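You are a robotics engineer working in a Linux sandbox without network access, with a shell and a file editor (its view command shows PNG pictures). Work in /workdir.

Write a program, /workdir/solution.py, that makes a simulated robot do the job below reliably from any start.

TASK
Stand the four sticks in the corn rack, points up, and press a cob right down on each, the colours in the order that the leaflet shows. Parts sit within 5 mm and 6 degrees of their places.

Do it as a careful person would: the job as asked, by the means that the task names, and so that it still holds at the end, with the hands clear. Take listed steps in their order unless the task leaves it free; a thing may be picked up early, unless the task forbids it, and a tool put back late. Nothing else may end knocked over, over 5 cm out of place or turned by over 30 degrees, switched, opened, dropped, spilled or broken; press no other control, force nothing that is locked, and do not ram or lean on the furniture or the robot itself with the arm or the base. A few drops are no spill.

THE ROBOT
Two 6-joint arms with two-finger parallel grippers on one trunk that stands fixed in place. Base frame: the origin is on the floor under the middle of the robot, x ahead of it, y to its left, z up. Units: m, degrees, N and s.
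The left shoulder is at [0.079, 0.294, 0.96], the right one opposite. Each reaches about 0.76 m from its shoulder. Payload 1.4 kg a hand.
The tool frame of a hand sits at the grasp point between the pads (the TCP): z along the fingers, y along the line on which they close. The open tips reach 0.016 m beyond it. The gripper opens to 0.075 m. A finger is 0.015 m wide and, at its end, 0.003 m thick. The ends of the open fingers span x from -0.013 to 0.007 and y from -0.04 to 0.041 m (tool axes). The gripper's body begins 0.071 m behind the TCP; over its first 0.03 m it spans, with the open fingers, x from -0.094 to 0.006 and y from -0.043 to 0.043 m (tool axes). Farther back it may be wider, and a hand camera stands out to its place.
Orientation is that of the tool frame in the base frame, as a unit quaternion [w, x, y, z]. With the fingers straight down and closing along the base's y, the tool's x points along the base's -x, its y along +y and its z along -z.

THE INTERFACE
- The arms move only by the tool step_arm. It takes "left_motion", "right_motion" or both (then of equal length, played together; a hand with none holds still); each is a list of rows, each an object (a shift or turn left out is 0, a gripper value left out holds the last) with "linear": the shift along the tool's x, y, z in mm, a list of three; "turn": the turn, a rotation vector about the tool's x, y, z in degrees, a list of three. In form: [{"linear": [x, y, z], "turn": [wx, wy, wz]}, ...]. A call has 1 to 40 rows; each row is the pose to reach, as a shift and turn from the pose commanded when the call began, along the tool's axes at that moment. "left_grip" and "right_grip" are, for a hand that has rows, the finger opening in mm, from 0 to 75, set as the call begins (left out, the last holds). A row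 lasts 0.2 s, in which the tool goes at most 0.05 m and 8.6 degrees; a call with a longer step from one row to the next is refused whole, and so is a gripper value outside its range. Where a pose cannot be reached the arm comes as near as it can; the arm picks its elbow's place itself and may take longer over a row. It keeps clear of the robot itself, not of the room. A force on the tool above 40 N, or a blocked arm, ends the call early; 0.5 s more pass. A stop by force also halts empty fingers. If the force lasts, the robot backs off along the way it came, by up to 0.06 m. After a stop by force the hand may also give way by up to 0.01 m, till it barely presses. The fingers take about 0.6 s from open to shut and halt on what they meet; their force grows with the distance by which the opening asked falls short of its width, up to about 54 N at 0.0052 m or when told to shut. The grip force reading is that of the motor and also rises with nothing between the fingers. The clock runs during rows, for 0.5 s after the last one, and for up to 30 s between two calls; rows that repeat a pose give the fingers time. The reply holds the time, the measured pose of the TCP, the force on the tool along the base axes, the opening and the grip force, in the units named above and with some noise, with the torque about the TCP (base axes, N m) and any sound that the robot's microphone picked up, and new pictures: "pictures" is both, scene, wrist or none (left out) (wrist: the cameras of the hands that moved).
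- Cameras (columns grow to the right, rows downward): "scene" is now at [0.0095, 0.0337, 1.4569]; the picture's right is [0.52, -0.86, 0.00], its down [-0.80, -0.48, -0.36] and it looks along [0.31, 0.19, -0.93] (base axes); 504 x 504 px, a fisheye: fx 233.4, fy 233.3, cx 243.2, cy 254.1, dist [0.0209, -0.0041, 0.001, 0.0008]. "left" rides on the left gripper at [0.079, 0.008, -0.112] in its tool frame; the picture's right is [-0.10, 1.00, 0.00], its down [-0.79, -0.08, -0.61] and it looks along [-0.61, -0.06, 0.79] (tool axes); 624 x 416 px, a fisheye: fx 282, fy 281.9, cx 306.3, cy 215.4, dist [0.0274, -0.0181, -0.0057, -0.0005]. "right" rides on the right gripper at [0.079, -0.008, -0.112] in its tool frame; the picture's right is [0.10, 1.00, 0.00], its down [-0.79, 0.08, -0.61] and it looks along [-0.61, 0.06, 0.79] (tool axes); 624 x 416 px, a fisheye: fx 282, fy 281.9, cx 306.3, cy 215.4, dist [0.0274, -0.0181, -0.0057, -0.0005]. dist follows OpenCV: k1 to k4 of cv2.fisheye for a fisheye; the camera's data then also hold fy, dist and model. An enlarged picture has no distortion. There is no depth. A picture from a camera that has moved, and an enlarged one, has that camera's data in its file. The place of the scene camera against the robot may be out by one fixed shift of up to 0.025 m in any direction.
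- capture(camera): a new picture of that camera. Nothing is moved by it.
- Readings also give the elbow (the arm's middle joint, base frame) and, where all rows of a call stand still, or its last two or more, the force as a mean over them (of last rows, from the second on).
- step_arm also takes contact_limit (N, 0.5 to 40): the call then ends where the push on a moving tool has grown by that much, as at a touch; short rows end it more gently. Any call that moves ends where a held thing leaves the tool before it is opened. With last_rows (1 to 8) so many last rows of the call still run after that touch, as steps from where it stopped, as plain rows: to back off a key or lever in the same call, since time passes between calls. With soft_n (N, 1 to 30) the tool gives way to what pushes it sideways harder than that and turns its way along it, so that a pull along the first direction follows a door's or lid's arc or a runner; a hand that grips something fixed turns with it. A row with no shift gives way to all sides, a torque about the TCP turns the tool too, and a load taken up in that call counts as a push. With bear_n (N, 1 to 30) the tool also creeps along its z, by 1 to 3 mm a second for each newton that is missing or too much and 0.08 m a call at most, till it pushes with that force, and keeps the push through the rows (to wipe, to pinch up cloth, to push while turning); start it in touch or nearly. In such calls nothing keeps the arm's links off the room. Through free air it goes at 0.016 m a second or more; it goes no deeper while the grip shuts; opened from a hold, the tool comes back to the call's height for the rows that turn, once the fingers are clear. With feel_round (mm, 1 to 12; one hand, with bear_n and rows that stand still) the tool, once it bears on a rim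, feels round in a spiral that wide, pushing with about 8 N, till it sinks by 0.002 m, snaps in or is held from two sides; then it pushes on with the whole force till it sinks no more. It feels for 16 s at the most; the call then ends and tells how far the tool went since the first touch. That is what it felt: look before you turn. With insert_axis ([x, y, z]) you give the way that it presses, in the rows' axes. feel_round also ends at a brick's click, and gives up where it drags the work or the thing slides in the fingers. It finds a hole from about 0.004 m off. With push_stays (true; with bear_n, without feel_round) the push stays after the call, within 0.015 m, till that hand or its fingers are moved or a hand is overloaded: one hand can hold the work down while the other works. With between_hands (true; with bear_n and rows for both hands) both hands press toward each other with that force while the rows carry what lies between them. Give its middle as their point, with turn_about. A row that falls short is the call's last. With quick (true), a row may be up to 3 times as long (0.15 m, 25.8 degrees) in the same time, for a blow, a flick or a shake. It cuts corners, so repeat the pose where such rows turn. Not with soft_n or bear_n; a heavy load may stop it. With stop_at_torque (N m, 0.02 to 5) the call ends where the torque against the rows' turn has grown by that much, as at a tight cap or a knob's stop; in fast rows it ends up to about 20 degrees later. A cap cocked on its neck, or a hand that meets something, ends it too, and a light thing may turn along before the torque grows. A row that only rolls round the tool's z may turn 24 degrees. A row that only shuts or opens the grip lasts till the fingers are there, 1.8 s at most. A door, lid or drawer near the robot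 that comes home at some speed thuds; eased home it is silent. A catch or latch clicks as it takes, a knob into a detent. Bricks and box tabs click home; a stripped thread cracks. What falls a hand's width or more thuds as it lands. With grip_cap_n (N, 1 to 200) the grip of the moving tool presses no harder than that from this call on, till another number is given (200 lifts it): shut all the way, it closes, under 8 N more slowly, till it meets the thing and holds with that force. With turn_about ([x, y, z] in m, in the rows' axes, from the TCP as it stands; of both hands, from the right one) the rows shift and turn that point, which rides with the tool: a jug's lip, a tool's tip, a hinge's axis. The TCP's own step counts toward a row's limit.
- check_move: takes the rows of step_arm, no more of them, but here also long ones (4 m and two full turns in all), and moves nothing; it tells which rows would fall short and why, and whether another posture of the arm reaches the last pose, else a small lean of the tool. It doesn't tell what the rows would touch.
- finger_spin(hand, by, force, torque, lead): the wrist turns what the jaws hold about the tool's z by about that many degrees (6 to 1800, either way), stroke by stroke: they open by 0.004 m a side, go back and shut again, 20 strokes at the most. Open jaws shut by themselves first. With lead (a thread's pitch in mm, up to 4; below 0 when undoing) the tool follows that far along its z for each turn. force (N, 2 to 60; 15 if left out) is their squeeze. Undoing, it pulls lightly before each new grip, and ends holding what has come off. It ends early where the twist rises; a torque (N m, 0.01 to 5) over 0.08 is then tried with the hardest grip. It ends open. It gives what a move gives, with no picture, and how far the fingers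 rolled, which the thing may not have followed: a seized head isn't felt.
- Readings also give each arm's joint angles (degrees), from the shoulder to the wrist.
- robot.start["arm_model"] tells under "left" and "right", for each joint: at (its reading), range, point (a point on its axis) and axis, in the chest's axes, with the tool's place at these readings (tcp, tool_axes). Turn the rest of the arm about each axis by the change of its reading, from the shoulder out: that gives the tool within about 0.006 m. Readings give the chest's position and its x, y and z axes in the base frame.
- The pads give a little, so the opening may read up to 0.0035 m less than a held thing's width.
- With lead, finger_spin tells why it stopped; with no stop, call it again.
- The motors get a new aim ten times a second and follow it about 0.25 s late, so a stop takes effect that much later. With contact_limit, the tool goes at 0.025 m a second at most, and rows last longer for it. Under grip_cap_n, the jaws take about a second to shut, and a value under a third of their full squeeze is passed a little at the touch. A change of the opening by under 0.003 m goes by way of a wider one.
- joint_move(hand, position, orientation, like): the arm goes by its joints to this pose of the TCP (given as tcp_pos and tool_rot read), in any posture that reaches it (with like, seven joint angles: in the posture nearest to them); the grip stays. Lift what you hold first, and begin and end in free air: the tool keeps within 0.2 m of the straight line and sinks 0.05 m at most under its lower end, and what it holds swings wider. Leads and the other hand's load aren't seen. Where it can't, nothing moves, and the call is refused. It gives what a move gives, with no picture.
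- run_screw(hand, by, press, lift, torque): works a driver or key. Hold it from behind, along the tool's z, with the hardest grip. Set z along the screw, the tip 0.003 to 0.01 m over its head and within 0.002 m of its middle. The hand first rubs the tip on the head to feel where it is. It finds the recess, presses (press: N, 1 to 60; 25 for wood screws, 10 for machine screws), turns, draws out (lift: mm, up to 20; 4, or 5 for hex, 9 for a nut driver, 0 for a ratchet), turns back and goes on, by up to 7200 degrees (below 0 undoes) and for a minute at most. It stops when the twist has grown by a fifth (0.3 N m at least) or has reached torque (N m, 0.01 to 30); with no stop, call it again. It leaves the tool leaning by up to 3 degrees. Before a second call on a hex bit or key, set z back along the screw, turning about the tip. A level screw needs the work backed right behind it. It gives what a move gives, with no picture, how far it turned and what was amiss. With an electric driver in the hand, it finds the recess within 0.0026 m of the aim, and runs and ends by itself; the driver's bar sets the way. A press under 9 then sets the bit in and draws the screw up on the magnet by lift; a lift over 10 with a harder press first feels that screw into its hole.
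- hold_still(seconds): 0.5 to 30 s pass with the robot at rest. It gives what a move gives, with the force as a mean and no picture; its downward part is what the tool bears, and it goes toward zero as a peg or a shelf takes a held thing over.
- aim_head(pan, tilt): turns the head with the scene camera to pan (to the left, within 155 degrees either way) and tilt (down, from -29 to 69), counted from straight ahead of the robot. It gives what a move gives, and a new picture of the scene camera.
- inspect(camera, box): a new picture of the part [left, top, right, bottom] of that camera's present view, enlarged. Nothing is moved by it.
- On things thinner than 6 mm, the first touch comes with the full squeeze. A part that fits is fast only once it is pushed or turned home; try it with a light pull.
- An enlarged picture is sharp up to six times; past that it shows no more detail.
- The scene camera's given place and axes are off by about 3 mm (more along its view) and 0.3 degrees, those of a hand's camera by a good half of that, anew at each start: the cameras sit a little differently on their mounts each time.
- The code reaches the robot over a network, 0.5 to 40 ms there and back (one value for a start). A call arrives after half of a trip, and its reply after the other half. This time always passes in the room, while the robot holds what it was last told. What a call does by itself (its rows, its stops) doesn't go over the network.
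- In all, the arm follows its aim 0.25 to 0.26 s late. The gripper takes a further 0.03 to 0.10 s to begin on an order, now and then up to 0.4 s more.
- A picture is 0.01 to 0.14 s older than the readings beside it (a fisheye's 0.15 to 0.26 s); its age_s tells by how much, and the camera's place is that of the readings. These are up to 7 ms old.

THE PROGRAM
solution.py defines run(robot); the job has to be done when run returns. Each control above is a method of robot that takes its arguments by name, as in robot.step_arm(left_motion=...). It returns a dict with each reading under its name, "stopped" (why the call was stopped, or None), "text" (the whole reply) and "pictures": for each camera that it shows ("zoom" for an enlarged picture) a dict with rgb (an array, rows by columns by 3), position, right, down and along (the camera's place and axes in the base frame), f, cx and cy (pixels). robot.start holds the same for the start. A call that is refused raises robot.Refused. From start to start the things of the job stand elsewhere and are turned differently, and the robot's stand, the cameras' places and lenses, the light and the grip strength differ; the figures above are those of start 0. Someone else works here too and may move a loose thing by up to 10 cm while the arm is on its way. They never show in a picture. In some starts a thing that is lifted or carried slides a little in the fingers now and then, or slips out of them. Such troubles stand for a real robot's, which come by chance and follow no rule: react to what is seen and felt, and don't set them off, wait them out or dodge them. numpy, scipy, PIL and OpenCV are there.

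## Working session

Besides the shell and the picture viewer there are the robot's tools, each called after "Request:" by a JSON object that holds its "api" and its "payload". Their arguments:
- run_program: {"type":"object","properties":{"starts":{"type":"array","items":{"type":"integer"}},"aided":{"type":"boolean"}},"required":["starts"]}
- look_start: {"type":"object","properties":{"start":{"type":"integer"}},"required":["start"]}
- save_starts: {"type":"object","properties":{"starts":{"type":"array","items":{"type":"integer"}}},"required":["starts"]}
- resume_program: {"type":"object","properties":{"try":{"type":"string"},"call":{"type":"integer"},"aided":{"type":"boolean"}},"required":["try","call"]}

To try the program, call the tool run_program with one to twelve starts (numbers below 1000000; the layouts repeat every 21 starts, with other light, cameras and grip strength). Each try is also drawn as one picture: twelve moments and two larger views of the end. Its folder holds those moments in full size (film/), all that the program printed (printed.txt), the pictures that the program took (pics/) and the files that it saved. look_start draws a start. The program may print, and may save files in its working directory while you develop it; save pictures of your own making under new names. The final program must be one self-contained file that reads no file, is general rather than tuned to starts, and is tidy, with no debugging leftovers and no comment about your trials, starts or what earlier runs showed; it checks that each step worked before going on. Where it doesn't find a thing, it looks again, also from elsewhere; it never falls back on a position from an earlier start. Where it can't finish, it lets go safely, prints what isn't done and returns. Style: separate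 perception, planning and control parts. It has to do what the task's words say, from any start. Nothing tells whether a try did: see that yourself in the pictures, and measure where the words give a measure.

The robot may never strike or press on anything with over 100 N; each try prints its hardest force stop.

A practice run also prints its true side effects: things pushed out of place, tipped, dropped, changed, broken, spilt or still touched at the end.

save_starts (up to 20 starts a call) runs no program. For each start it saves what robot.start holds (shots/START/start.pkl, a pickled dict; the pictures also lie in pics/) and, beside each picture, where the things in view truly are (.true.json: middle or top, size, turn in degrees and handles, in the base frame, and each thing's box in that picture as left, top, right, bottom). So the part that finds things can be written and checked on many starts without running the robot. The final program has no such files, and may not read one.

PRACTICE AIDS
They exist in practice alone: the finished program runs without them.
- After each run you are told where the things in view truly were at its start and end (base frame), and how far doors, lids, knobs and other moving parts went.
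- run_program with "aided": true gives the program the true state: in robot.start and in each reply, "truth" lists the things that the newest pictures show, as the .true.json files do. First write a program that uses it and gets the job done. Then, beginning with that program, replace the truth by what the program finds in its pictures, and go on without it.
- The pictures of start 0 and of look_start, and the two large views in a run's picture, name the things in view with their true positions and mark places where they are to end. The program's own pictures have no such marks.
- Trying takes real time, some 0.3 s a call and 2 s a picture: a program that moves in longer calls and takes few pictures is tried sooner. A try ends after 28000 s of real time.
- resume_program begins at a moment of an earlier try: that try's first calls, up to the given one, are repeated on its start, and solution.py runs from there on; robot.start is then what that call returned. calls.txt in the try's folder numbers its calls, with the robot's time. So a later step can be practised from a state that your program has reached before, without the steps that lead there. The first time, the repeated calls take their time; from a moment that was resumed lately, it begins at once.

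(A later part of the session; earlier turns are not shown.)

Request:
{"api": "run_program", "payload": {"starts": [110,123,109,126,127,128,131,132,133,135,136,138], "aided": false}}

```text
start 110: the program ran to its end; ended at 1025 s after 855 calls; force stops 0; side effects: none; picture: runs/034_start110/film.png
truly, at the start (base frame, m): corn rack middle [0.721, 0.19, 0.762], turned 166.0 degrees; corn stick middle [0.439, -0.013, 0.759], turned -86.0 degrees; corn stick middle [0.441, -0.046, 0.759], turned -86.0 degrees; corn stick middle [0.443, -0.08, 0.759], turned -86.0 degrees; corn stick middle [0.446, -0.114, 0.759], turned -86.0 degrees; yellow corn cob middle [0.449, 0.195, 0.765], turned -89.0 degrees; purple corn cob middle [0.446, 0.349, 0.765], turned -89.0 degrees; white corn cob middle [0.45, 0.118, 0.765], turned -89.0 degrees; red corn cob middle [0.448, 0.272, 0.765], turned -89.0 degrees; cob tray middle [0.448, 0.233, 0.747], turned -89.0 degrees; stick rest middle [0.439, -0.064, 0.748], turned -86.0 degrees
truly, at the end (base frame, m): corn rack middle [0.727, 0.191, 0.762], turned 166.0 degrees; corn stick middle [0.627, 0.218, 0.812], turned -44.0 degrees; corn stick middle [0.828, 0.167, 0.812], turned 22.0 degrees; corn stick middle [0.759, 0.184, 0.812], turned -26.0 degrees; corn stick middle [0.695, 0.2, 0.812], turned 3.0 degrees; yellow corn cob middle [0.825, 0.172, 0.912], turned -69.0 degrees; purple corn cob middle [0.757, 0.188, 0.912], turned -86.0 degrees; white corn cob middle [0.7, 0.202, 0.912], turned -103.0 degrees; red corn cob middle [0.631, 0.22, 0.912], turned -97.0 degrees; cob tray middle [0.448, 0.233, 0.747], turned -89.0 degrees; stick rest middle [0.439, -0.064, 0.748], turned -86.0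 degrees

start 123: the program ran to its end; ended at 1390 s after 1154 calls; force stops 0; side effects: none; picture: runs/034_start123/film.png
truly, at the start (base frame, m): corn rack middle [0.746, 0.072, 0.762], turned -88.0 degrees; corn stick middle [0.506, -0.07, 0.759], turned -54.0 degrees; corn stick middle [0.525, -0.098, 0.759], turned -54.0 degrees; corn stick middle [0.545, -0.125, 0.759], turned -54.0 degrees; corn stick middle [0.565, -0.153, 0.759], turned -54.0 degrees; yellow corn cob middle [0.561, 0.126, 0.765], turned -92.0 degrees; purple corn cob middle [0.566, 0.28, 0.765], turned -92.0 degrees; white corn cob middle [0.558, 0.049, 0.765], turned -92.0 degrees; red corn cob middle [0.563, 0.203, 0.765], turned -92.0 degrees; stick rest middle [0.533, -0.113, 0.748], turned -54.0 degrees; cob tray middle [0.562, 0.164, 0.747], turned -92.0 degrees
truly, at the end (base frame, m): corn rack middle [0.746, 0.072, 0.762], turned -88.0 degrees; corn stick middle [0.744, 0.175, 0.812], turned -16.0 degrees; corn stick middle [0.743, 0.105, 0.812], turned -16.0 degrees; corn stick middle [0.748, -0.032, 0.812], turned -115.0 degrees; corn stick middle [0.746, 0.035, 0.812], turned -21.0 degrees; yellow corn cob middle [0.748, 0.172, 0.912], turned -81.0 degrees; purple corn cob middle [0.739, 0.102, 0.912], turned -94.0 degrees; white corn cob middle [0.742, 0.032, 0.912], turned -70.0 degrees; red corn cob middle [0.745, -0.03, 0.912], turned 174.0 degrees; stick rest middle [0.533, -0.112, 0.748], turned -55.0 degrees
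stick 3: the stick in the right hand cannot be made out
stick 3: the stick in the right hand cannot be made out

start 109: the program ran to its end; ended at 1098 s after 913 calls; force stops 0; side effects: none; picture: runs/034_start109/film.png
truly, at the start (base frame, m): corn rack middle [0.699, 0.167, 0.762], turned -90.0 degrees; corn stick middle [0.56, -0.087, 0.759], turned -106.0 degrees; corn stick middle [0.551, -0.12, 0.759], turned -106.0 degrees; corn stick middle [0.541, -0.153, 0.759], turned -106.0 degrees; corn stick middle [0.532, -0.185, 0.759], turned -106.0 degrees; yellow corn cob middle [0.515, 0.175, 0.765], turned -88.0 degrees; purple corn cob middle [0.51, 0.329, 0.765], turned -88.0 degrees; white corn cob middle [0.518, 0.098, 0.765], turned -88.0 degrees; red corn cob middle [0.513, 0.252, 0.765], turned -88.0 degrees; cob tray middle [0.514, 0.213, 0.747], turned -88.0 degrees; stick rest middle [0.543, -0.136, 0.748], turned -106.0 degrees
truly, at the end (base frame, m): corn rack middle [0.699, 0.167, 0.762], turned -90.0 degrees; corn stick middle [0.7, 0.274, 0.812], turned -42.0 degrees; corn stick middle [0.697, 0.062, 0.812], turned -29.0 degrees; corn stick middle [0.7, 0.204, 0.812], turned -42.0 degrees; corn stick middle [0.697, 0.134, 0.812], turned -53.0 degrees; yellow corn cob middle [0.704, 0.278, 0.912], turned -95.0 degrees; purple corn cob middle [0.704, 0.208, 0.912], turned -54.0 degrees; white corn cob middle [0.696, 0.137, 0.912], turned -61.0 degrees; red corn cob middle [0.695, 0.061, 0.912], turned -66.0 degrees; stick rest middle [0.544, -0.135, 0.748], turned -106.0 degrees; cob tray middle [0.514, 0.213, 0.747], turned -88.0 degrees
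stick 2: the stick is not where it was

start 126: the program ran to its end; ended at 1233 s after 1018 calls; force stops 0; side effects: none; picture: runs/034_start126/film.png
truly, at the start (base frame, m): corn rack middle [0.7, 0.053, 0.762], turned -90.0 degrees; corn stick middle [0.555, -0.131, 0.759], turned -91.0 degrees; corn stick middle [0.554, -0.165, 0.759], turned -91.0 degrees; corn stick middle [0.553, -0.199, 0.759], turned -91.0 degrees; corn stick middle [0.553, -0.233, 0.759], turned -91.0 degrees; yellow corn cob middle [0.515, 0.131, 0.765], turned -90.0 degrees; purple corn cob middle [0.516, 0.285, 0.765], turned -90.0 degrees; white corn cob middle [0.515, 0.054, 0.765], turned -90.0 degrees; red corn cob middle [0.516, 0.208, 0.765], turned -90.0 degrees; stick rest middle [0.551, -0.182, 0.748], turned -91.0 degrees; cob tray middle [0.516, 0.169, 0.747], turned -90.0 degrees
truly, at the end (base frame, m): corn rack middle [0.7, 0.053, 0.762], turned -90.0 degrees; corn stick middle [0.701, 0.156, 0.812], turned -53.0 degrees; corn stick middle [0.703, -0.052, 0.812], turned -55.0 degrees; corn stick middle [0.701, 0.086, 0.812], turned 4.0 degrees; corn stick middle [0.702, 0.019, 0.812], turned -21.0 degrees; yellow corn cob middle [0.705, 0.153, 0.912], turned -103.0 degrees; purple corn cob middle [0.705, 0.082, 0.912], turned -61.0 degrees; white corn cob middle [0.706, 0.02, 0.912], turned -82.0 degrees; red corn cob middle [0.706, -0.051, 0.912], turned -90.0 degrees; stick rest middle [0.551, -0.182, 0.748], turned -91.0 degrees

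start 127: the program ran to its end; ended at 978 s after 815 calls; force stops 0; side effects: none; picture: runs/034_start127/film.png
truly, at the start (base frame, m): corn rack middle [0.587, 0.151, 0.762], turned -91.0 degrees; corn stick middle [0.507, -0.093, 0.759], turned -64.0 degrees; corn stick middle [0.522, -0.123, 0.759], turned -64.0 degrees; corn stick middle [0.537, -0.154, 0.759], turned -64.0 degrees; corn stick middle [0.551, -0.185, 0.759], turned -64.0 degrees; yellow corn cob middle [0.408, 0.194, 0.765], turned -88.0 degrees; purple corn cob middle [0.404, 0.348, 0.765], turned -88.0 degrees; white corn cob middle [0.411, 0.117, 0.765], turned -88.0 degrees; red corn cob middle [0.406, 0.271, 0.765], turned -88.0 degrees; cob tray middle [0.407, 0.233, 0.747], turned -88.0 degrees; stick rest middle [0.527, -0.14, 0.748], turned -64.0 degrees
truly, at the end (base frame, m): corn rack middle [0.586, 0.151, 0.762], turned -91.0 degrees; corn stick middle [0.59, 0.258, 0.812], turned -1.0 degrees; corn stick middle [0.584, 0.115, 0.812], turned -56.0 degrees; corn stick middle [0.588, 0.184, 0.812], turned -49.0 degrees; corn stick middle [0.583, 0.045, 0.812], turned -27.0 degrees; yellow corn cob middle [0.593, 0.262, 0.912], turned -97.0 degrees; purple corn cob middle [0.592, 0.181, 0.912], turned -68.0 degrees; white corn cob middle [0.58, 0.111, 0.912], turned -62.0 degrees; red corn cob middle [0.583, 0.041, 0.912], turned -67.0 degrees; cob tray middle [0.407, 0.233, 0.747], turned -88.0 degrees; stick rest middle [0.527, -0.14, 0.748], turned -64.0 degrees

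start 128: the program ran to its end; ended at 1011 s after 793 calls; force stops 0; side effects: none; picture: runs/034_start128/film.png
truly, at the start (base frame, m): corn rack middle [0.584, 0.101, 0.762], turned -88.0 degrees; corn stick middle [0.516, -0.116, 0.759], turned -120.0 degrees; corn stick middle [0.499, -0.146, 0.759], turned -120.0 degrees; corn stick middle [0.482, -0.175, 0.759], turned -120.0 degrees; corn stick middle [0.465, -0.205, 0.759], turned -120.0 degrees; yellow corn cob middle [0.409, 0.198, 0.765], turned -90.0 degrees; purple corn cob middle [0.41, 0.352, 0.765], turned -90.0 degrees; white corn cob middle [0.408, 0.121, 0.765], turned -90.0 degrees; red corn cob middle [0.409, 0.275, 0.765], turned -90.0 degrees; stick rest middle [0.488, -0.159, 0.748], turned -120.0 degrees; cob tray middle [0.409, 0.237, 0.747], turned -90.0 degrees
truly, at the end (base frame, m): corn rack middle [0.584, 0.101, 0.762], turned -88.0 degrees; corn stick middle [0.581, 0.208, 0.812], turned 2.0 degrees; corn stick middle [0.581, 0.138, 0.812], turned -139.0 degrees; corn stick middle [0.584, 0.064, 0.812], turned -28.0 degrees; corn stick middle [0.589, -0.003, 0.812], turned -30.0 degrees; yellow corn cob middle [0.584, 0.212, 0.912], turned -99.0 degrees; purple corn cob middle [0.577, 0.142, 0.912], turned -70.0 degrees; white corn cob middle [0.58, 0.061, 0.912], turned -69.0 degrees; red corn cob middle [0.592, -0.001, 0.912], turned -61.0 degrees; cob tray middle [0.409, 0.237, 0.747], turned -90.0 degrees; stick rest middle [0.488, -0.159, 0.748], turned -120.0 degrees

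start 131: the program ran to its end; ended at 1108 s after 913 calls; force stops 0; side effects: none; picture: runs/034_start131/film.png
truly, at the start (base frame, m): corn rack middle [0.721, 0.19, 0.762], turned 166.0 degrees; corn stick middle [0.439, -0.012, 0.759], turned -86.0 degrees; corn stick middle [0.441, -0.046, 0.759], turned -86.0 degrees; corn stick middle [0.443, -0.08, 0.759], turned -86.0 degrees; corn stick middle [0.446, -0.114, 0.759], turned -86.0 degrees; yellow corn cob middle [0.449, 0.195, 0.765], turned -89.0 degrees; purple corn cob middle [0.446, 0.349, 0.765], turned -89.0 degrees; white corn cob middle [0.45, 0.118, 0.765], turned -89.0 degrees; red corn cob middle [0.447, 0.272, 0.765], turned -89.0 degrees; cob tray middle [0.448, 0.233, 0.747], turned -89.0 degrees; stick rest middle [0.439, -0.063, 0.748], turned -86.0 degrees
truly, at the end (base frame, m): corn rack middle [0.714, 0.201, 0.762], turned 163.0 degrees; corn stick middle [0.615, 0.23, 0.812], turned -32.0 degrees; corn stick middle [0.816, 0.171, 0.812], turned 31.0 degrees; corn stick middle [0.745, 0.19, 0.812], turned -32.0 degrees; corn stick middle [0.679, 0.213, 0.812], turned 32.0 degrees; yellow corn cob middle [0.821, 0.174, 0.912], turned -64.0 degrees; purple corn cob middle [0.741, 0.188, 0.912], turned -68.0 degrees; white corn cob middle [0.677, 0.217, 0.912], turned -97.0 degrees; red corn cob middle [0.618, 0.228, 0.912], turned -97.0 degrees; cob tray middle [0.447, 0.234, 0.747], turned -89.0 degrees; stick rest middle [0.439, -0.063, 0.748], turned -86.0 degrees

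start 132: the program ran to its end; ended at 1074 s after 899 calls; force stops 0; side effects: none; picture: runs/034_start132/film.png
truly, at the start (base frame, m): corn rack middle [0.7, 0.03, 0.762], turned -90.0 degrees; corn stick middle [0.475, -0.125, 0.759], turned -100.0 degrees; corn stick middle [0.469, -0.158, 0.759], turned -100.0 degrees; corn stick middle [0.463, -0.192, 0.759], turned -100.0 degrees; corn stick middle [0.457, -0.225, 0.759], turned -100.0 degrees; yellow corn cob middle [0.526, 0.08, 0.765], turned -92.0 degrees; purple corn cob middle [0.531, 0.234, 0.765], turned -92.0 degrees; white corn cob middle [0.523, 0.003, 0.765], turned -92.0 degrees; red corn cob middle [0.529, 0.157, 0.765], turned -92.0 degrees; cob tray middle [0.527, 0.119, 0.747], turned -92.0 degrees; stick rest middle [0.463, -0.175, 0.748], turned -100.0 degrees
truly, at the end (base frame, m): corn rack middle [0.7, 0.03, 0.762], turned -90.0 degrees; corn stick middle [0.698, 0.136, 0.812], turned -18.0 degrees; corn stick middle [0.698, 0.066, 0.812], turned -18.0 degrees; corn stick middle [0.698, -0.004, 0.812], turned -101.0 degrees; corn stick middle [0.699, -0.074, 0.812], turned -98.0 degrees; yellow corn cob middle [0.694, 0.139, 0.912], turned -149.0 degrees; purple corn cob middle [0.694, 0.069, 0.912], turned -79.0 degrees; white corn cob middle [0.695, 0.0, 0.912], turned -79.0 degrees; red corn cob middle [0.697, -0.073, 0.912], turned -99.0 degrees; stick rest middle [0.463, -0.175, 0.748], turned -100.0 degrees

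start 133: the program ran to its end; ended at 56 s after 58 calls; force stops 0; side effects: none; picture: runs/034_start133/film.png
truly, at the start (base frame, m): corn rack middle [0.582, 0.124, 0.762], turned -84.0 degrees; corn stick middle [0.408, -0.084, 0.759], turned -72.0 degrees; corn stick middle [0.419, -0.116, 0.759], turned -72.0 degrees; corn stick middle [0.429, -0.149, 0.759], turned -72.0 degrees; corn stick middle [0.439, -0.181, 0.759], turned -72.0 degrees; yellow corn cob middle [0.396, 0.182, 0.765], turned -89.0 degrees; purple corn cob middle [0.394, 0.336, 0.765], turned -89.0 degrees; white corn cob middle [0.397, 0.105, 0.765], turned -89.0 degrees; red corn cob middle [0.395, 0.259, 0.765], turned -89.0 degrees; cob tray middle [0.395, 0.221, 0.747], turned -89.0 degrees; stick rest middle [0.421, -0.133, 0.748], turned -72.0 degrees
truly, at the end (base frame, m): corn rack middle [0.582, 0.124, 0.762], turned -84.0 degrees; corn stick middle [0.408, -0.084, 0.759], turned -72.0 degrees; corn stick middle [0.419, -0.116, 0.759], turned -72.0 degrees; corn stick middle [0.429, -0.149, 0.759], turned -72.0 degrees; corn stick middle [0.439, -0.181, 0.759], turned -72.0 degrees; yellow corn cob middle [0.396, 0.182, 0.765], turned -89.0 degrees; purple corn cob middle [0.394, 0.336, 0.765], turned -89.0 degrees; white corn cob middle [0.397, 0.105, 0.765], turned -89.0 degrees; red corn cob middle [0.395, 0.259, 0.765], turned -89.0 degrees; cob tray middle [0.395, 0.221, 0.747], turned -89.0 degrees; stick rest middle [0.421, -0.133, 0.748], turned -72.0 degrees
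the right hand cannot look at the rack
not done: stick 1
not done: stick 2
not done: stick 3
not done: stick 4
not done: cob 1
not done: cob 2
not done: cob 3
not done: cob 4

start 135: the program ran to its end; ended at 1562 s after 1330 calls; force stops 0; side effects: none; picture: runs/034_start135/film.png
truly, at the start (base frame, m): corn rack middle [0.743, -0.081, 0.762], turned -89.0 degrees; corn stick middle [0.555, -0.226, 0.759], turned -107.0 degrees; corn stick middle [0.545, -0.258, 0.759], turned -107.0 degrees; corn stick middle [0.534, -0.291, 0.759], turned -107.0 degrees; corn stick middle [0.524, -0.323, 0.759], turned -107.0 degrees; yellow corn cob middle [0.562, -0.005, 0.765], turned -89.0 degrees; purple corn cob middle [0.558, 0.149, 0.765], turned -89.0 degrees; white corn cob middle [0.564, -0.082, 0.765], turned -89.0 degrees; red corn cob middle [0.56, 0.072, 0.765], turned -89.0 degrees; cob tray middle [0.561, 0.034, 0.747], turned -89.0 degrees
truly, at the end (base frame, m): corn rack middle [0.743, -0.081, 0.762], turned -89.0 degrees; corn stick middle [0.74, 0.026, 0.812], turned -33.0 degrees; corn stick middle [0.741, -0.044, 0.812], turned -35.0 degrees; corn stick middle [0.742, -0.115, 0.812], turned -89.0 degrees; corn stick middle [0.743, -0.187, 0.812], turned -103.0 degrees; yellow corn cob middle [0.736, 0.03, 0.912], turned -12.0 degrees; purple corn cob middle [0.737, -0.04, 0.912], turned 170.0 degrees; white corn cob middle [0.737, -0.112, 0.912], turned -77.0 degrees; red corn cob middle [0.742, -0.186, 0.912], turned -168.0 degrees; stick rest middle [0.537, -0.274, 0.748], turned -107.0 degrees

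start 136: the program ran to its end; ended at 1100 s after 931 calls; force stops 0; side effects: none; picture: runs/034_start136/film.png
truly, at the start (base frame, m): corn rack middle [0.7, -0.041, 0.762], turned -89.0 degrees; corn stick middle [0.549, -0.209, 0.759], turned -77.0 degrees; corn stick middle [0.557, -0.243, 0.759], turned -77.0 degrees; corn stick middle [0.565, -0.276, 0.759], turned -77.0 degrees; corn stick middle [0.573, -0.309, 0.759], turned -77.0 degrees; yellow corn cob middle [0.525, 0.012, 0.765], turned -88.0 degrees; purple corn cob middle [0.519, 0.166, 0.765], turned -88.0 degrees; white corn cob middle [0.527, -0.065, 0.765], turned -88.0 degrees; red corn cob middle [0.522, 0.089, 0.765], turned -88.0 degrees; cob tray middle [0.523, 0.05, 0.747], turned -88.0 degrees; stick rest middle [0.558, -0.26, 0.748], turned -77.0 degrees
truly, at the end (base frame, m): corn rack middle [0.7, -0.041, 0.762], turned -89.0 degrees; corn stick middle [0.7, 0.062, 0.812], turned -18.0 degrees; corn stick middle [0.701, -0.005, 0.812], turned -27.0 degrees; corn stick middle [0.699, -0.075, 0.812], turned -70.0 degrees; corn stick middle [0.703, -0.146, 0.812], turned -83.0 degrees; yellow corn cob middle [0.704, 0.059, 0.912], turned -134.0 degrees; purple corn cob middle [0.705, -0.001, 0.912], turned -85.0 degrees; white corn cob middle [0.696, -0.071, 0.912], turned -66.0 degrees; red corn cob middle [0.704, -0.146, 0.912], turned -157.0 degrees; stick rest middle [0.558, -0.26, 0.748], turned -77.0 degrees

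start 138: the program ran to its end; ended at 1134 s after 932 calls; force stops 0; side effects: none; picture: runs/034_start138/film.png
truly, at the start (base frame, m): corn rack middle [0.7, 0.03, 0.762], turned -90.0 degrees; corn stick middle [0.559, -0.146, 0.759], turned -82.0 degrees; corn stick middle [0.564, -0.18, 0.759], turned -82.0 degrees; corn stick middle [0.568, -0.213, 0.759], turned -82.0 degrees; corn stick middle [0.573, -0.247, 0.759], turned -82.0 degrees; yellow corn cob middle [0.519, 0.056, 0.765], turned -83.0 degrees; purple corn cob middle [0.5, 0.209, 0.765], turned -83.0 degrees; white corn cob middle [0.529, -0.02, 0.765], turned -83.0 degrees; red corn cob middle [0.51, 0.133, 0.765], turned -83.0 degrees; cob tray middle [0.515, 0.095, 0.747], turned -83.0 degrees
truly, at the end (base frame, m): corn rack middle [0.7, 0.03, 0.762], turned -90.0 degrees; corn stick middle [0.698, 0.133, 0.812], turned -53.0 degrees; corn stick middle [0.702, 0.063, 0.812], turned -58.0 degrees; corn stick middle [0.698, -0.004, 0.812], turned -32.0 degrees; corn stick middle [0.699, -0.074, 0.812], turned -53.0 degrees; yellow corn cob middle [0.694, 0.13, 0.912], turned -112.0 degrees; purple corn cob middle [0.706, 0.06, 0.912], turned -59.0 degrees; white corn cob middle [0.695, 0.0, 0.912], turned -79.0 degrees; red corn cob middle [0.698, -0.072, 0.912], turned -85.0 degrees; stick rest middle [0.563, -0.197, 0.748], turned -82.0 degrees
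```

```bash
cd /workdir/dev; df -h /workdir | tail -1; ls; ls ../runs | tail -30; wc -l parts/*.py
```

```text
/dev/vda        252G   25G   57G  31% /
base.py
build.sh
c6.py
cal.pkl
cal2.pkl
calfit.py
calfit2.py
calfit3.py
calfit4.py
calfit5.py
dbg.py
e1.py
e2.py
e3.py
e4.py
e5.py
e6.py
e7.py
e8.py
e9.py
ed1.py
exp1.py
exp2.py
exp3.py
exp4.py
feas.py
kin0.py
lastpics.py
layouts.py
ld.py
lib.py
mont.py
ov.py
parts
parts_v1
parts_v2
parts_v3
parts_v4
plot.py
rackfit0.py
rackfit1.py
scn.py
st.py
stack.py
t1.py
t2.py
t_a.py
t_b.py
t_cal.py
t_far.py
t_fit.py
t_foot.py
t_leaf.py
t_lean.py
t_pick.py
t_plan.py
t_prof.py
t_spot.py
t_tow.py
t_v.py
t_viv.py
tab.py
track.py
x5.py
x6.py
x7.py
x8.py
x9.py
x_common.py
032_start111
032_start113
032_start114
032_start115
032_start116
032_start117
033_start109
033_start110
033_start113
033_start118
033_start119
033_start120
033_start121
033_start122
033_start123
033_start124
033_start125
033_start129
034_start109
034_start110
034_start123
034_start126
034_start127
034_start128
034_start131
034_start132
034_start133
034_start135
034_start136
034_start138
   207 parts/10_geometry.py
   101 parts/20_things.py
   365 parts/30_view.py
   277 parts/40_parts.py
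   138 parts/45_table.py
   273 parts/50_room.py
   289 parts/55_grips.py
   277 parts/60_body.py
   317 parts/70_scout.py
   439 parts/80_job.py
  2683 total
```

```bash
cd /workdir; cat runs/034_start133/log.txt | cut -c1-220 | head -80; cat runs/034_start133/printed.txt | tail -20
```

```text
1 0s   CHECK: every row is in reach
2 0s   CHECK: every row is in reach
8 6s find_rack .
49 48s PRINT the right hand cannot look at the rack
58 56s PRINT not done: stick 1
58 56s PRINT not done: stick 2
58 56s PRINT not done: stick 3
58 56s PRINT not done: stick 4
58 56s PRINT not done: cob 1
58 56s PRINT not done: cob 2
58 56s PRINT not done: cob 3
58 56s PRINT not done: cob 4
58 56s end, real 121s
the right hand cannot look at the rack
not done: stick 1
not done: stick 2
not done: stick 3
not done: stick 4
not done: cob 1
not done: cob 2
not done: cob 3
not done: cob 4
```

```bash
cd /workdir/dev; cat parts/70_scout.py
```

```text
# ======================================================================================
# Control: looking round and moving about
# ======================================================================================

TABLE_AREA = np.array([[0.35, 0.45, TABLE_HEIGHT_GUESS], [0.9, -0.4, TABLE_HEIGHT_GUESS]])
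RACK_SPACE = np.r_[RACK_CORNERS, RACK_HOLES + (COB.seat + COB.length) * Z]
SEARCH_SPOTS = np.array([(x, y, TABLE_HEIGHT_GUESS) for x in (0.42, 0.7) for y in (0.3, 0.0, -0.3)])
SEARCH_RADIUS = 0.215
LYING_HEIGHT = {STICK: 0.015, COB: 0.024}       # of the axis over the table, roughly
HEAD_TURNS = np.array([[0, 48], [15, 42], [-15, 54]]) * DEG
SURVEY_LOOKS = 7


def square(middle, radius):
    return middle + radius * heading(np.arange(4) * np.pi / 2)


class Site:
    """What is known of the table, and the robot's ways of finding it out and of getting about."""

    def __init__(self, body):
        self.body, self.calibration = body, body.calibration
        self.sides = (-0.42, 0.6)
        self.leaflet, self.order = None, None
        self.lying = []
        self.missed = []        # the points at which a hand did not find what seemed to lie there
        self.placed = {}        # the parts that stand in the rack, by shape and number of the hole

    @property
    def rack(self):
        return self.calibration.rack()

    def hole(self, number):
        return apply(self.rack, RACK_HOLES[number])

    def wanted(self, shape, number):
        """The part that belongs at a hole, as it should stand."""
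        colour = "wood" if shape is STICK else self.order[number]
        return Part(shape, part_pose(self.hole(number) + shape.seat * Z, Z), colour)

    def empty_holes(self):
        return [number for number in HOLE_NUMBERS if (STICK, number) not in self.placed]

    def room(self, hand=None, without=(), headroom=0.0):
        """The room as it is for one arm, or with no arm in it."""
        boxes = [(self.rack @ pose_of(RACK_HEIGHT / 2 * Z), np.r_[RACK_HALF, RACK_HEIGHT / 2])]
        if self.leaflet is not None:
            boxes.append((self.leaflet @ pose_of([0, LEAFLET_SIZE[1] / 2, -0.1]), np.r_[LEAFLET_SIZE / 2, 0.1] + 0.008))
        parts = [part for part in self.lying + list(self.placed.values()) if part not in without]
        return Room(self.rack[2, 3] + headroom, self.sides, boxes, parts, hand and self.body.balls(OTHER[hand]))

    def hidden(self, view, part, points):
        """Which points of a part the arms or other things hide from a view."""
        itself = [other for other in self.room().parts if np.linalg.norm(other.middle - part.middle) < 0.03]
        hidden = self.room(without=itself).hides(view.eye, points)
        for hand in HANDS:
            arm = arm_balls(hand, self.body.joints(hand), self.body.opening(hand))
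            hidden |= hidden_by_balls(view.eye, points, *arm)
        return hidden

    # ---- moving about

    def check_move(self, hand, stopped):
        if self.body.load[hand] and not self.body.holds(hand):
            part, self.body.load[hand] = self.body.load[hand].part, None
            self.body.relax(hand)
            raise Trouble(f"the {part} has slipped out of the {hand} hand")
        if stopped:
            raise Trouble(f"the {hand} arm was stopped ({stopped})")

    def go_to_any(self, hand, postures, headroom=0.0):
        """Take an arm to the first of these postures that has a free path; returns whether one has."""
        body, room = self.body, self.room(hand, headroom=headroom)
        for q in postures:
            if np.abs(body.joints(hand) - q).max() < 1.5 * DEG:
                return True
            for berth in (0.0, 0.03, 0.07):
                wary = replace(room, other_arm=(room.other_arm[0], room.other_arm[1] + berth))
                path = plan_path(wary, hand, body.joints(hand), q, body.opening(hand), body.load[hand])
                if path is None:
                    break
                if body.can_follow(hand, path):
                    self.check_move(hand, body.follow(hand, path))
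                    return True
        return False

    def go(self, hand, q, headroom=0.0):
        if not self.go_to_any(hand, [q], headroom):
            raise Trouble(f"no free path for the {hand} arm")

    def glide(self, hand, pose, stride=0.02):
        self.check_move(hand, self.body.glide(hand, pose, stride))

    def draw_back(self, hand):
        """Take a hand a little way out of a tight spot; most of that way will do."""
        body = self.body
        goal = plan_retreat(self.room(hand), hand, body.pose(hand), body.opening(hand), body.load[hand])
        stopped = body.glide(hand, goal)
        self.check_move(hand, apart(body.pose(hand), goal) > 0.035 and stopped)

    def park(self, *hands, headroom=0.0):
        """Take arms out of the way; one that is hemmed in goes last."""
        hands = sorted(hands, key=lambda hand: np.abs(self.body.joints(hand) - PARK[hand]).sum())
        for hand in [hand for hand in hands if not self.go_to_any(hand, [PARK[hand]], headroom)]:
            if not self.go_to_any(hand, [PARK[hand]]):
                self.draw_back(hand)
                self.go(hand, PARK[hand])

    # ---- the first survey

    def survey(self):
        """Find the rack, the leaflet and the parts, and calibrate the robot on the rack."""
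        self.park(*HANDS, headroom=0.1)
        for pan, tilt in HEAD_TURNS:
            self.body.turn_head(pan, tilt)
            overview = self.body.look("scene", TABLE_AREA, margin=0.0)
            if self.find_rack(overview) and self.find_leaflet(overview):
                break
        else:
            raise Trouble("the rack or the leaflet is not in sight")
        beside = self.body.look("scene", square(np.array([self.rack[0, 3], -0.5, self.rack[2, 3]]), 0.22))
        self.sides = (right_edge(beside, self.rack[:3, 3]) + 0.02, self.sides[1])
        for hand in HANDS:
            self.calibrate(hand)
        if label_side([sight for sight, _ in self.calibration.sights]) < 0:
            self.calibration.turn_rack_round()
        self.calibration.settle()
        self.find_leaflet(self.body.place(overview))
        self.search_table()

    def find_rack(self, overview):
        rough = spot_rack(overview, self.rack[2, 3])
        if rough is None:
            return False
        if rough[:3, 0] @ self.rack[:3, 0] < 0:
            rough = rough @ spun(np.pi)
        trial = copy.deepcopy(self.calibration)
        trial.restart_rack(rough)
        view = self.body.look("scene", apply(rough, RACK_CORNERS))
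        sight = sight_rack(view, rough, trial.doubt_against_rack(view), self.empty_holes())
        if sight is None or not trial.learn(sight):
            return False
        self.calibration = self.body.calibration = trial
        self.placed = {place: self.wanted(*place) for place in self.placed}
        return True

    def find_leaflet(self, overview):
        leaflet = find_leaflet(overview, self.rack)
        if leaflet is None:
            return False
        self.leaflet = leaflet
        last_picture = np.array([[0.25, 0, 0], [0.5, 0.45, 0]]) * np.r_[LEAFLET_SIZE, 0]
        for corners, margin in ((last_picture, 0.2), (LEAFLET_CORNERS, 0.05)):
            self.order = self.order or read_order(self.body.look("scene", apply(leaflet, corners), margin), leaflet)
        return self.order is not None

    def tour(self, hand, count):
        """Take a hand's camera to one place after another from which it sees the rack."""
        self.body.grip(hand, WIDE_OPEN)
        for q in survey_postures(self.room(hand, headroom=0.03), hand, self.rack, count):
            if self.go_to_any(hand, [q], headroom=0.05):
                yield
        self.park(hand, headroom=0.05)

    def calibrate(self, hand):
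        learned = 0
        for count in (SURVEY_LOOKS, 2 * SURVEY_LOOKS):
            for _ in self.tour(hand, count):
                view = self.body.look(hand, apply(self.rack, RACK_CORNERS), margin=0.3)
                sight = sight_rack(view, self.rack, view.doubt)
                learned += sight is not None and self.calibration.learn(sight)
            if learned >= 4:
                return
        raise Trouble(f"the {hand} camera cannot make out the rack")

    # ---- the rack and what stands in it

    def look_at_rack(self, camera):
        """A view of the rack and all that it may hold, with the marks of the rack's edges if they are found."""
        view = self.body.look(camera, apply(self.rack, RACK_SPACE), margin=0.05)
        sight = sight_rack(view, self.rack, view.doubt, self.empty_holes())
        return view, sight and replace(sight.marks, points=apply(self.rack, sight.marks.points))

    def fit_standing(self, part, looks):
        """The fit of a part that should stand in the rack, or None if it is not seen there."""
        fit = Fit([view for view, _ in looks], [Guess(part, standing_doubt(part.shape))], self.hidden,
                  {view: marks for view, marks in looks if marks})
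        return fit if max(fit.agreement(view.camera) for view in fit.views) > 0.6 else None

    def check_rack(self):
        if rack_strays(self.body.look("scene", apply(self.rack, RACK_SPACE), margin=0.05), self.rack, self.leaflet):
            raise Trouble("the rack has been moved")

    def follow_rack(self):
        """A look at the rack with the scene camera, after finding it anew if it has moved."""
        view, marks = self.look_at_rack("scene")
        if marks and np.percentile(np.abs(marks.misses(view, view.pose)), 85) < 2.0:
            return view, marks
        for pan, tilt in HEAD_TURNS:
            self.body.turn_head(pan, tilt)
            if self.find_rack(self.body.look("scene", TABLE_AREA, margin=0.0)):
                return self.look_at_rack("scene")
        raise Trouble("the rack is not in sight")

    def take_stock(self, unsure):
        """Check what stands in the rack, and look for a part at the unsure place too.

        Returns, for each place, how far the part that stands there is seen to be off it.
        """
        look, offsets = self.follow_rack(), {}
        places = [place for place in self.placed if place[0] is COB or (COB, place[1]) not in self.placed]
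        for place in places + [unsure] * (unsure is not None and unsure not in self.placed):
            part = self.wanted(*place)
            fit = self.fit_standing(part, [look])
            if fit is None and place in self.placed:
                fit = self.look_closer(part)
            self.placed.pop(place, None)
            if fit is not None:
                self.placed[place], offsets[place] = part, replace(part, pose=fit.pose()).middle - part.middle
        return offsets

    def look_closer(self, part):
        """Fit a standing part from the hands' cameras; None if they don't see it either."""
        for hand in HANDS:
            if self.body.load[hand] is None:
                for _ in self.tour(hand, 3):
                    if fit := self.fit_standing(part, [self.look_at_rack(hand)]):
                        self.park(hand)
                        return fit
        return None

    # ---- lying parts

    def parts_in(self, view, colour, around, radius):
        """The lying parts of a colour that a view shows near a point."""
        height = self.rack[2, 3] + LYING_HEIGHT[shape_of(colour)]
        parts = []
        for spotted in spot_parts(view, colour, np.r_[around[:2], height], radius):
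            line = np.linspace(view.eye, spotted.middle, 300)
            if any(distance_to_part(line, part).min() < 0.004 for part in self.placed.values()):
                continue
            on_top = view.on_level(view.project(spotted.middle), self.hole(0)[2] + spotted.shape.radius)
            if np.all(np.abs(apply(inverse(self.rack), on_top)[:2]) < RACK_HALF):
                spotted.pose = shifted(spotted.pose, on_top - spotted.middle)
            parts.append(confirm_part([view], spotted, self.hidden))
        return [part for part in parts if part]

    def search_near(self, around, camera="scene"):
        """Bring up to date which parts lie near a point."""
        around = np.r_[around[:2], self.rack[2, 3] + 0.02]
        view = self.body.look(camera, square(around, SEARCH_RADIUS + 0.04), margin=0.0)
        away = [part.colour for part in self.placed.values() if part.shape is COB]
        away += [load.part.colour for load in self.body.load.values() if load and load.part.shape is COB]
        for colour in ["wood"] * bool(self.empty_holes()) + [colour for colour in COB_COLOURS if colour not in away]:
            found = self.parts_in(view, colour, around, SEARCH_RADIUS)
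            reach = SEARCH_RADIUS - 0.03 if camera == "scene" else 0.0
            self.lying = found + [part for part in self.lying if part.colour != colour or (
                np.linalg.norm(part.middle - around) > reach
                and all(np.linalg.norm(part.middle - new.middle) > 0.02 for new in found))]

    def search_table(self):
        self.lying = []
        for spot in SEARCH_SPOTS:
            self.search_near(spot)

    def searches(self):
        """Look over the table again and again, from ever other places."""
        for pan, tilt in HEAD_TURNS[::-1]:
            self.body.turn_head(pan, tilt)
            self.search_table()
            yield
        for hand in HANDS:
            self.body.grip(hand, WIDE_OPEN)
            for spot in SEARCH_SPOTS[SIGN[hand] * SEARCH_SPOTS[:, 1] >= 0]:
                if self.go_to_any(hand, overhead_postures(self.room(hand), hand, spot), headroom=0.04):
                    self.search_near(spot, hand)
                    yield
            self.park(hand)

    def look_again(self, part, hand):
        """Fit a lying part anew from close by; returns how far its ends are from where they seemed to be."""
        views = [self.body.look(camera, part.ends, margin=0.3) for camera in (hand, "scene")]
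        seen = confirm_part(views, part, self.hidden, thorough=True)
        if seen is None:
            self.missed.append(part.middle)
            raise Trouble(f"the {part} is not where it was")
        error, part.pose = np.linalg.norm(seen.ends - part.ends, axis=1).max(), seen.pose
        self.lying = [other for other in self.lying
                      if other is part or distance_to_part(other.middle, part) > 0.004]
        return error

    def misses(self, part):
        return sum(np.linalg.norm(point - part.middle) < 0.015 for point in self.missed)

    def known(self, colour):
        """The lying parts of a colour: those on the rack first, then from left to right, the doubtful ones last."""
        best = sorted((part for part in self.lying if part.colour == colour),
                      key=lambda part: self.misses(part) // 2 - part.merit)
        best = best[:len(self.empty_holes()) if colour == "wood" else 1]
        return sorted(best, key=lambda part: (self.misses(part), part.merit < 0.75 * best[0].merit,
                                              part.middle[2] < self.hole(0)[2], -part.middle[1]))

    def find(self, colour):
        """The lying parts of a colour, freshly seen."""
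        def any_likely():
            return any(self.misses(part) < 2 for part in self.known(colour))

        if self.known(colour):
            self.search_near(self.known(colour)[0].middle)
        if not any_likely():
            any(any_likely() for _ in self.searches())
        self.park(*HANDS)
        if not self.known(colour):
            raise Trouble(f"no {name_of(colour)} is in sight")
        return self.known(colour)
```

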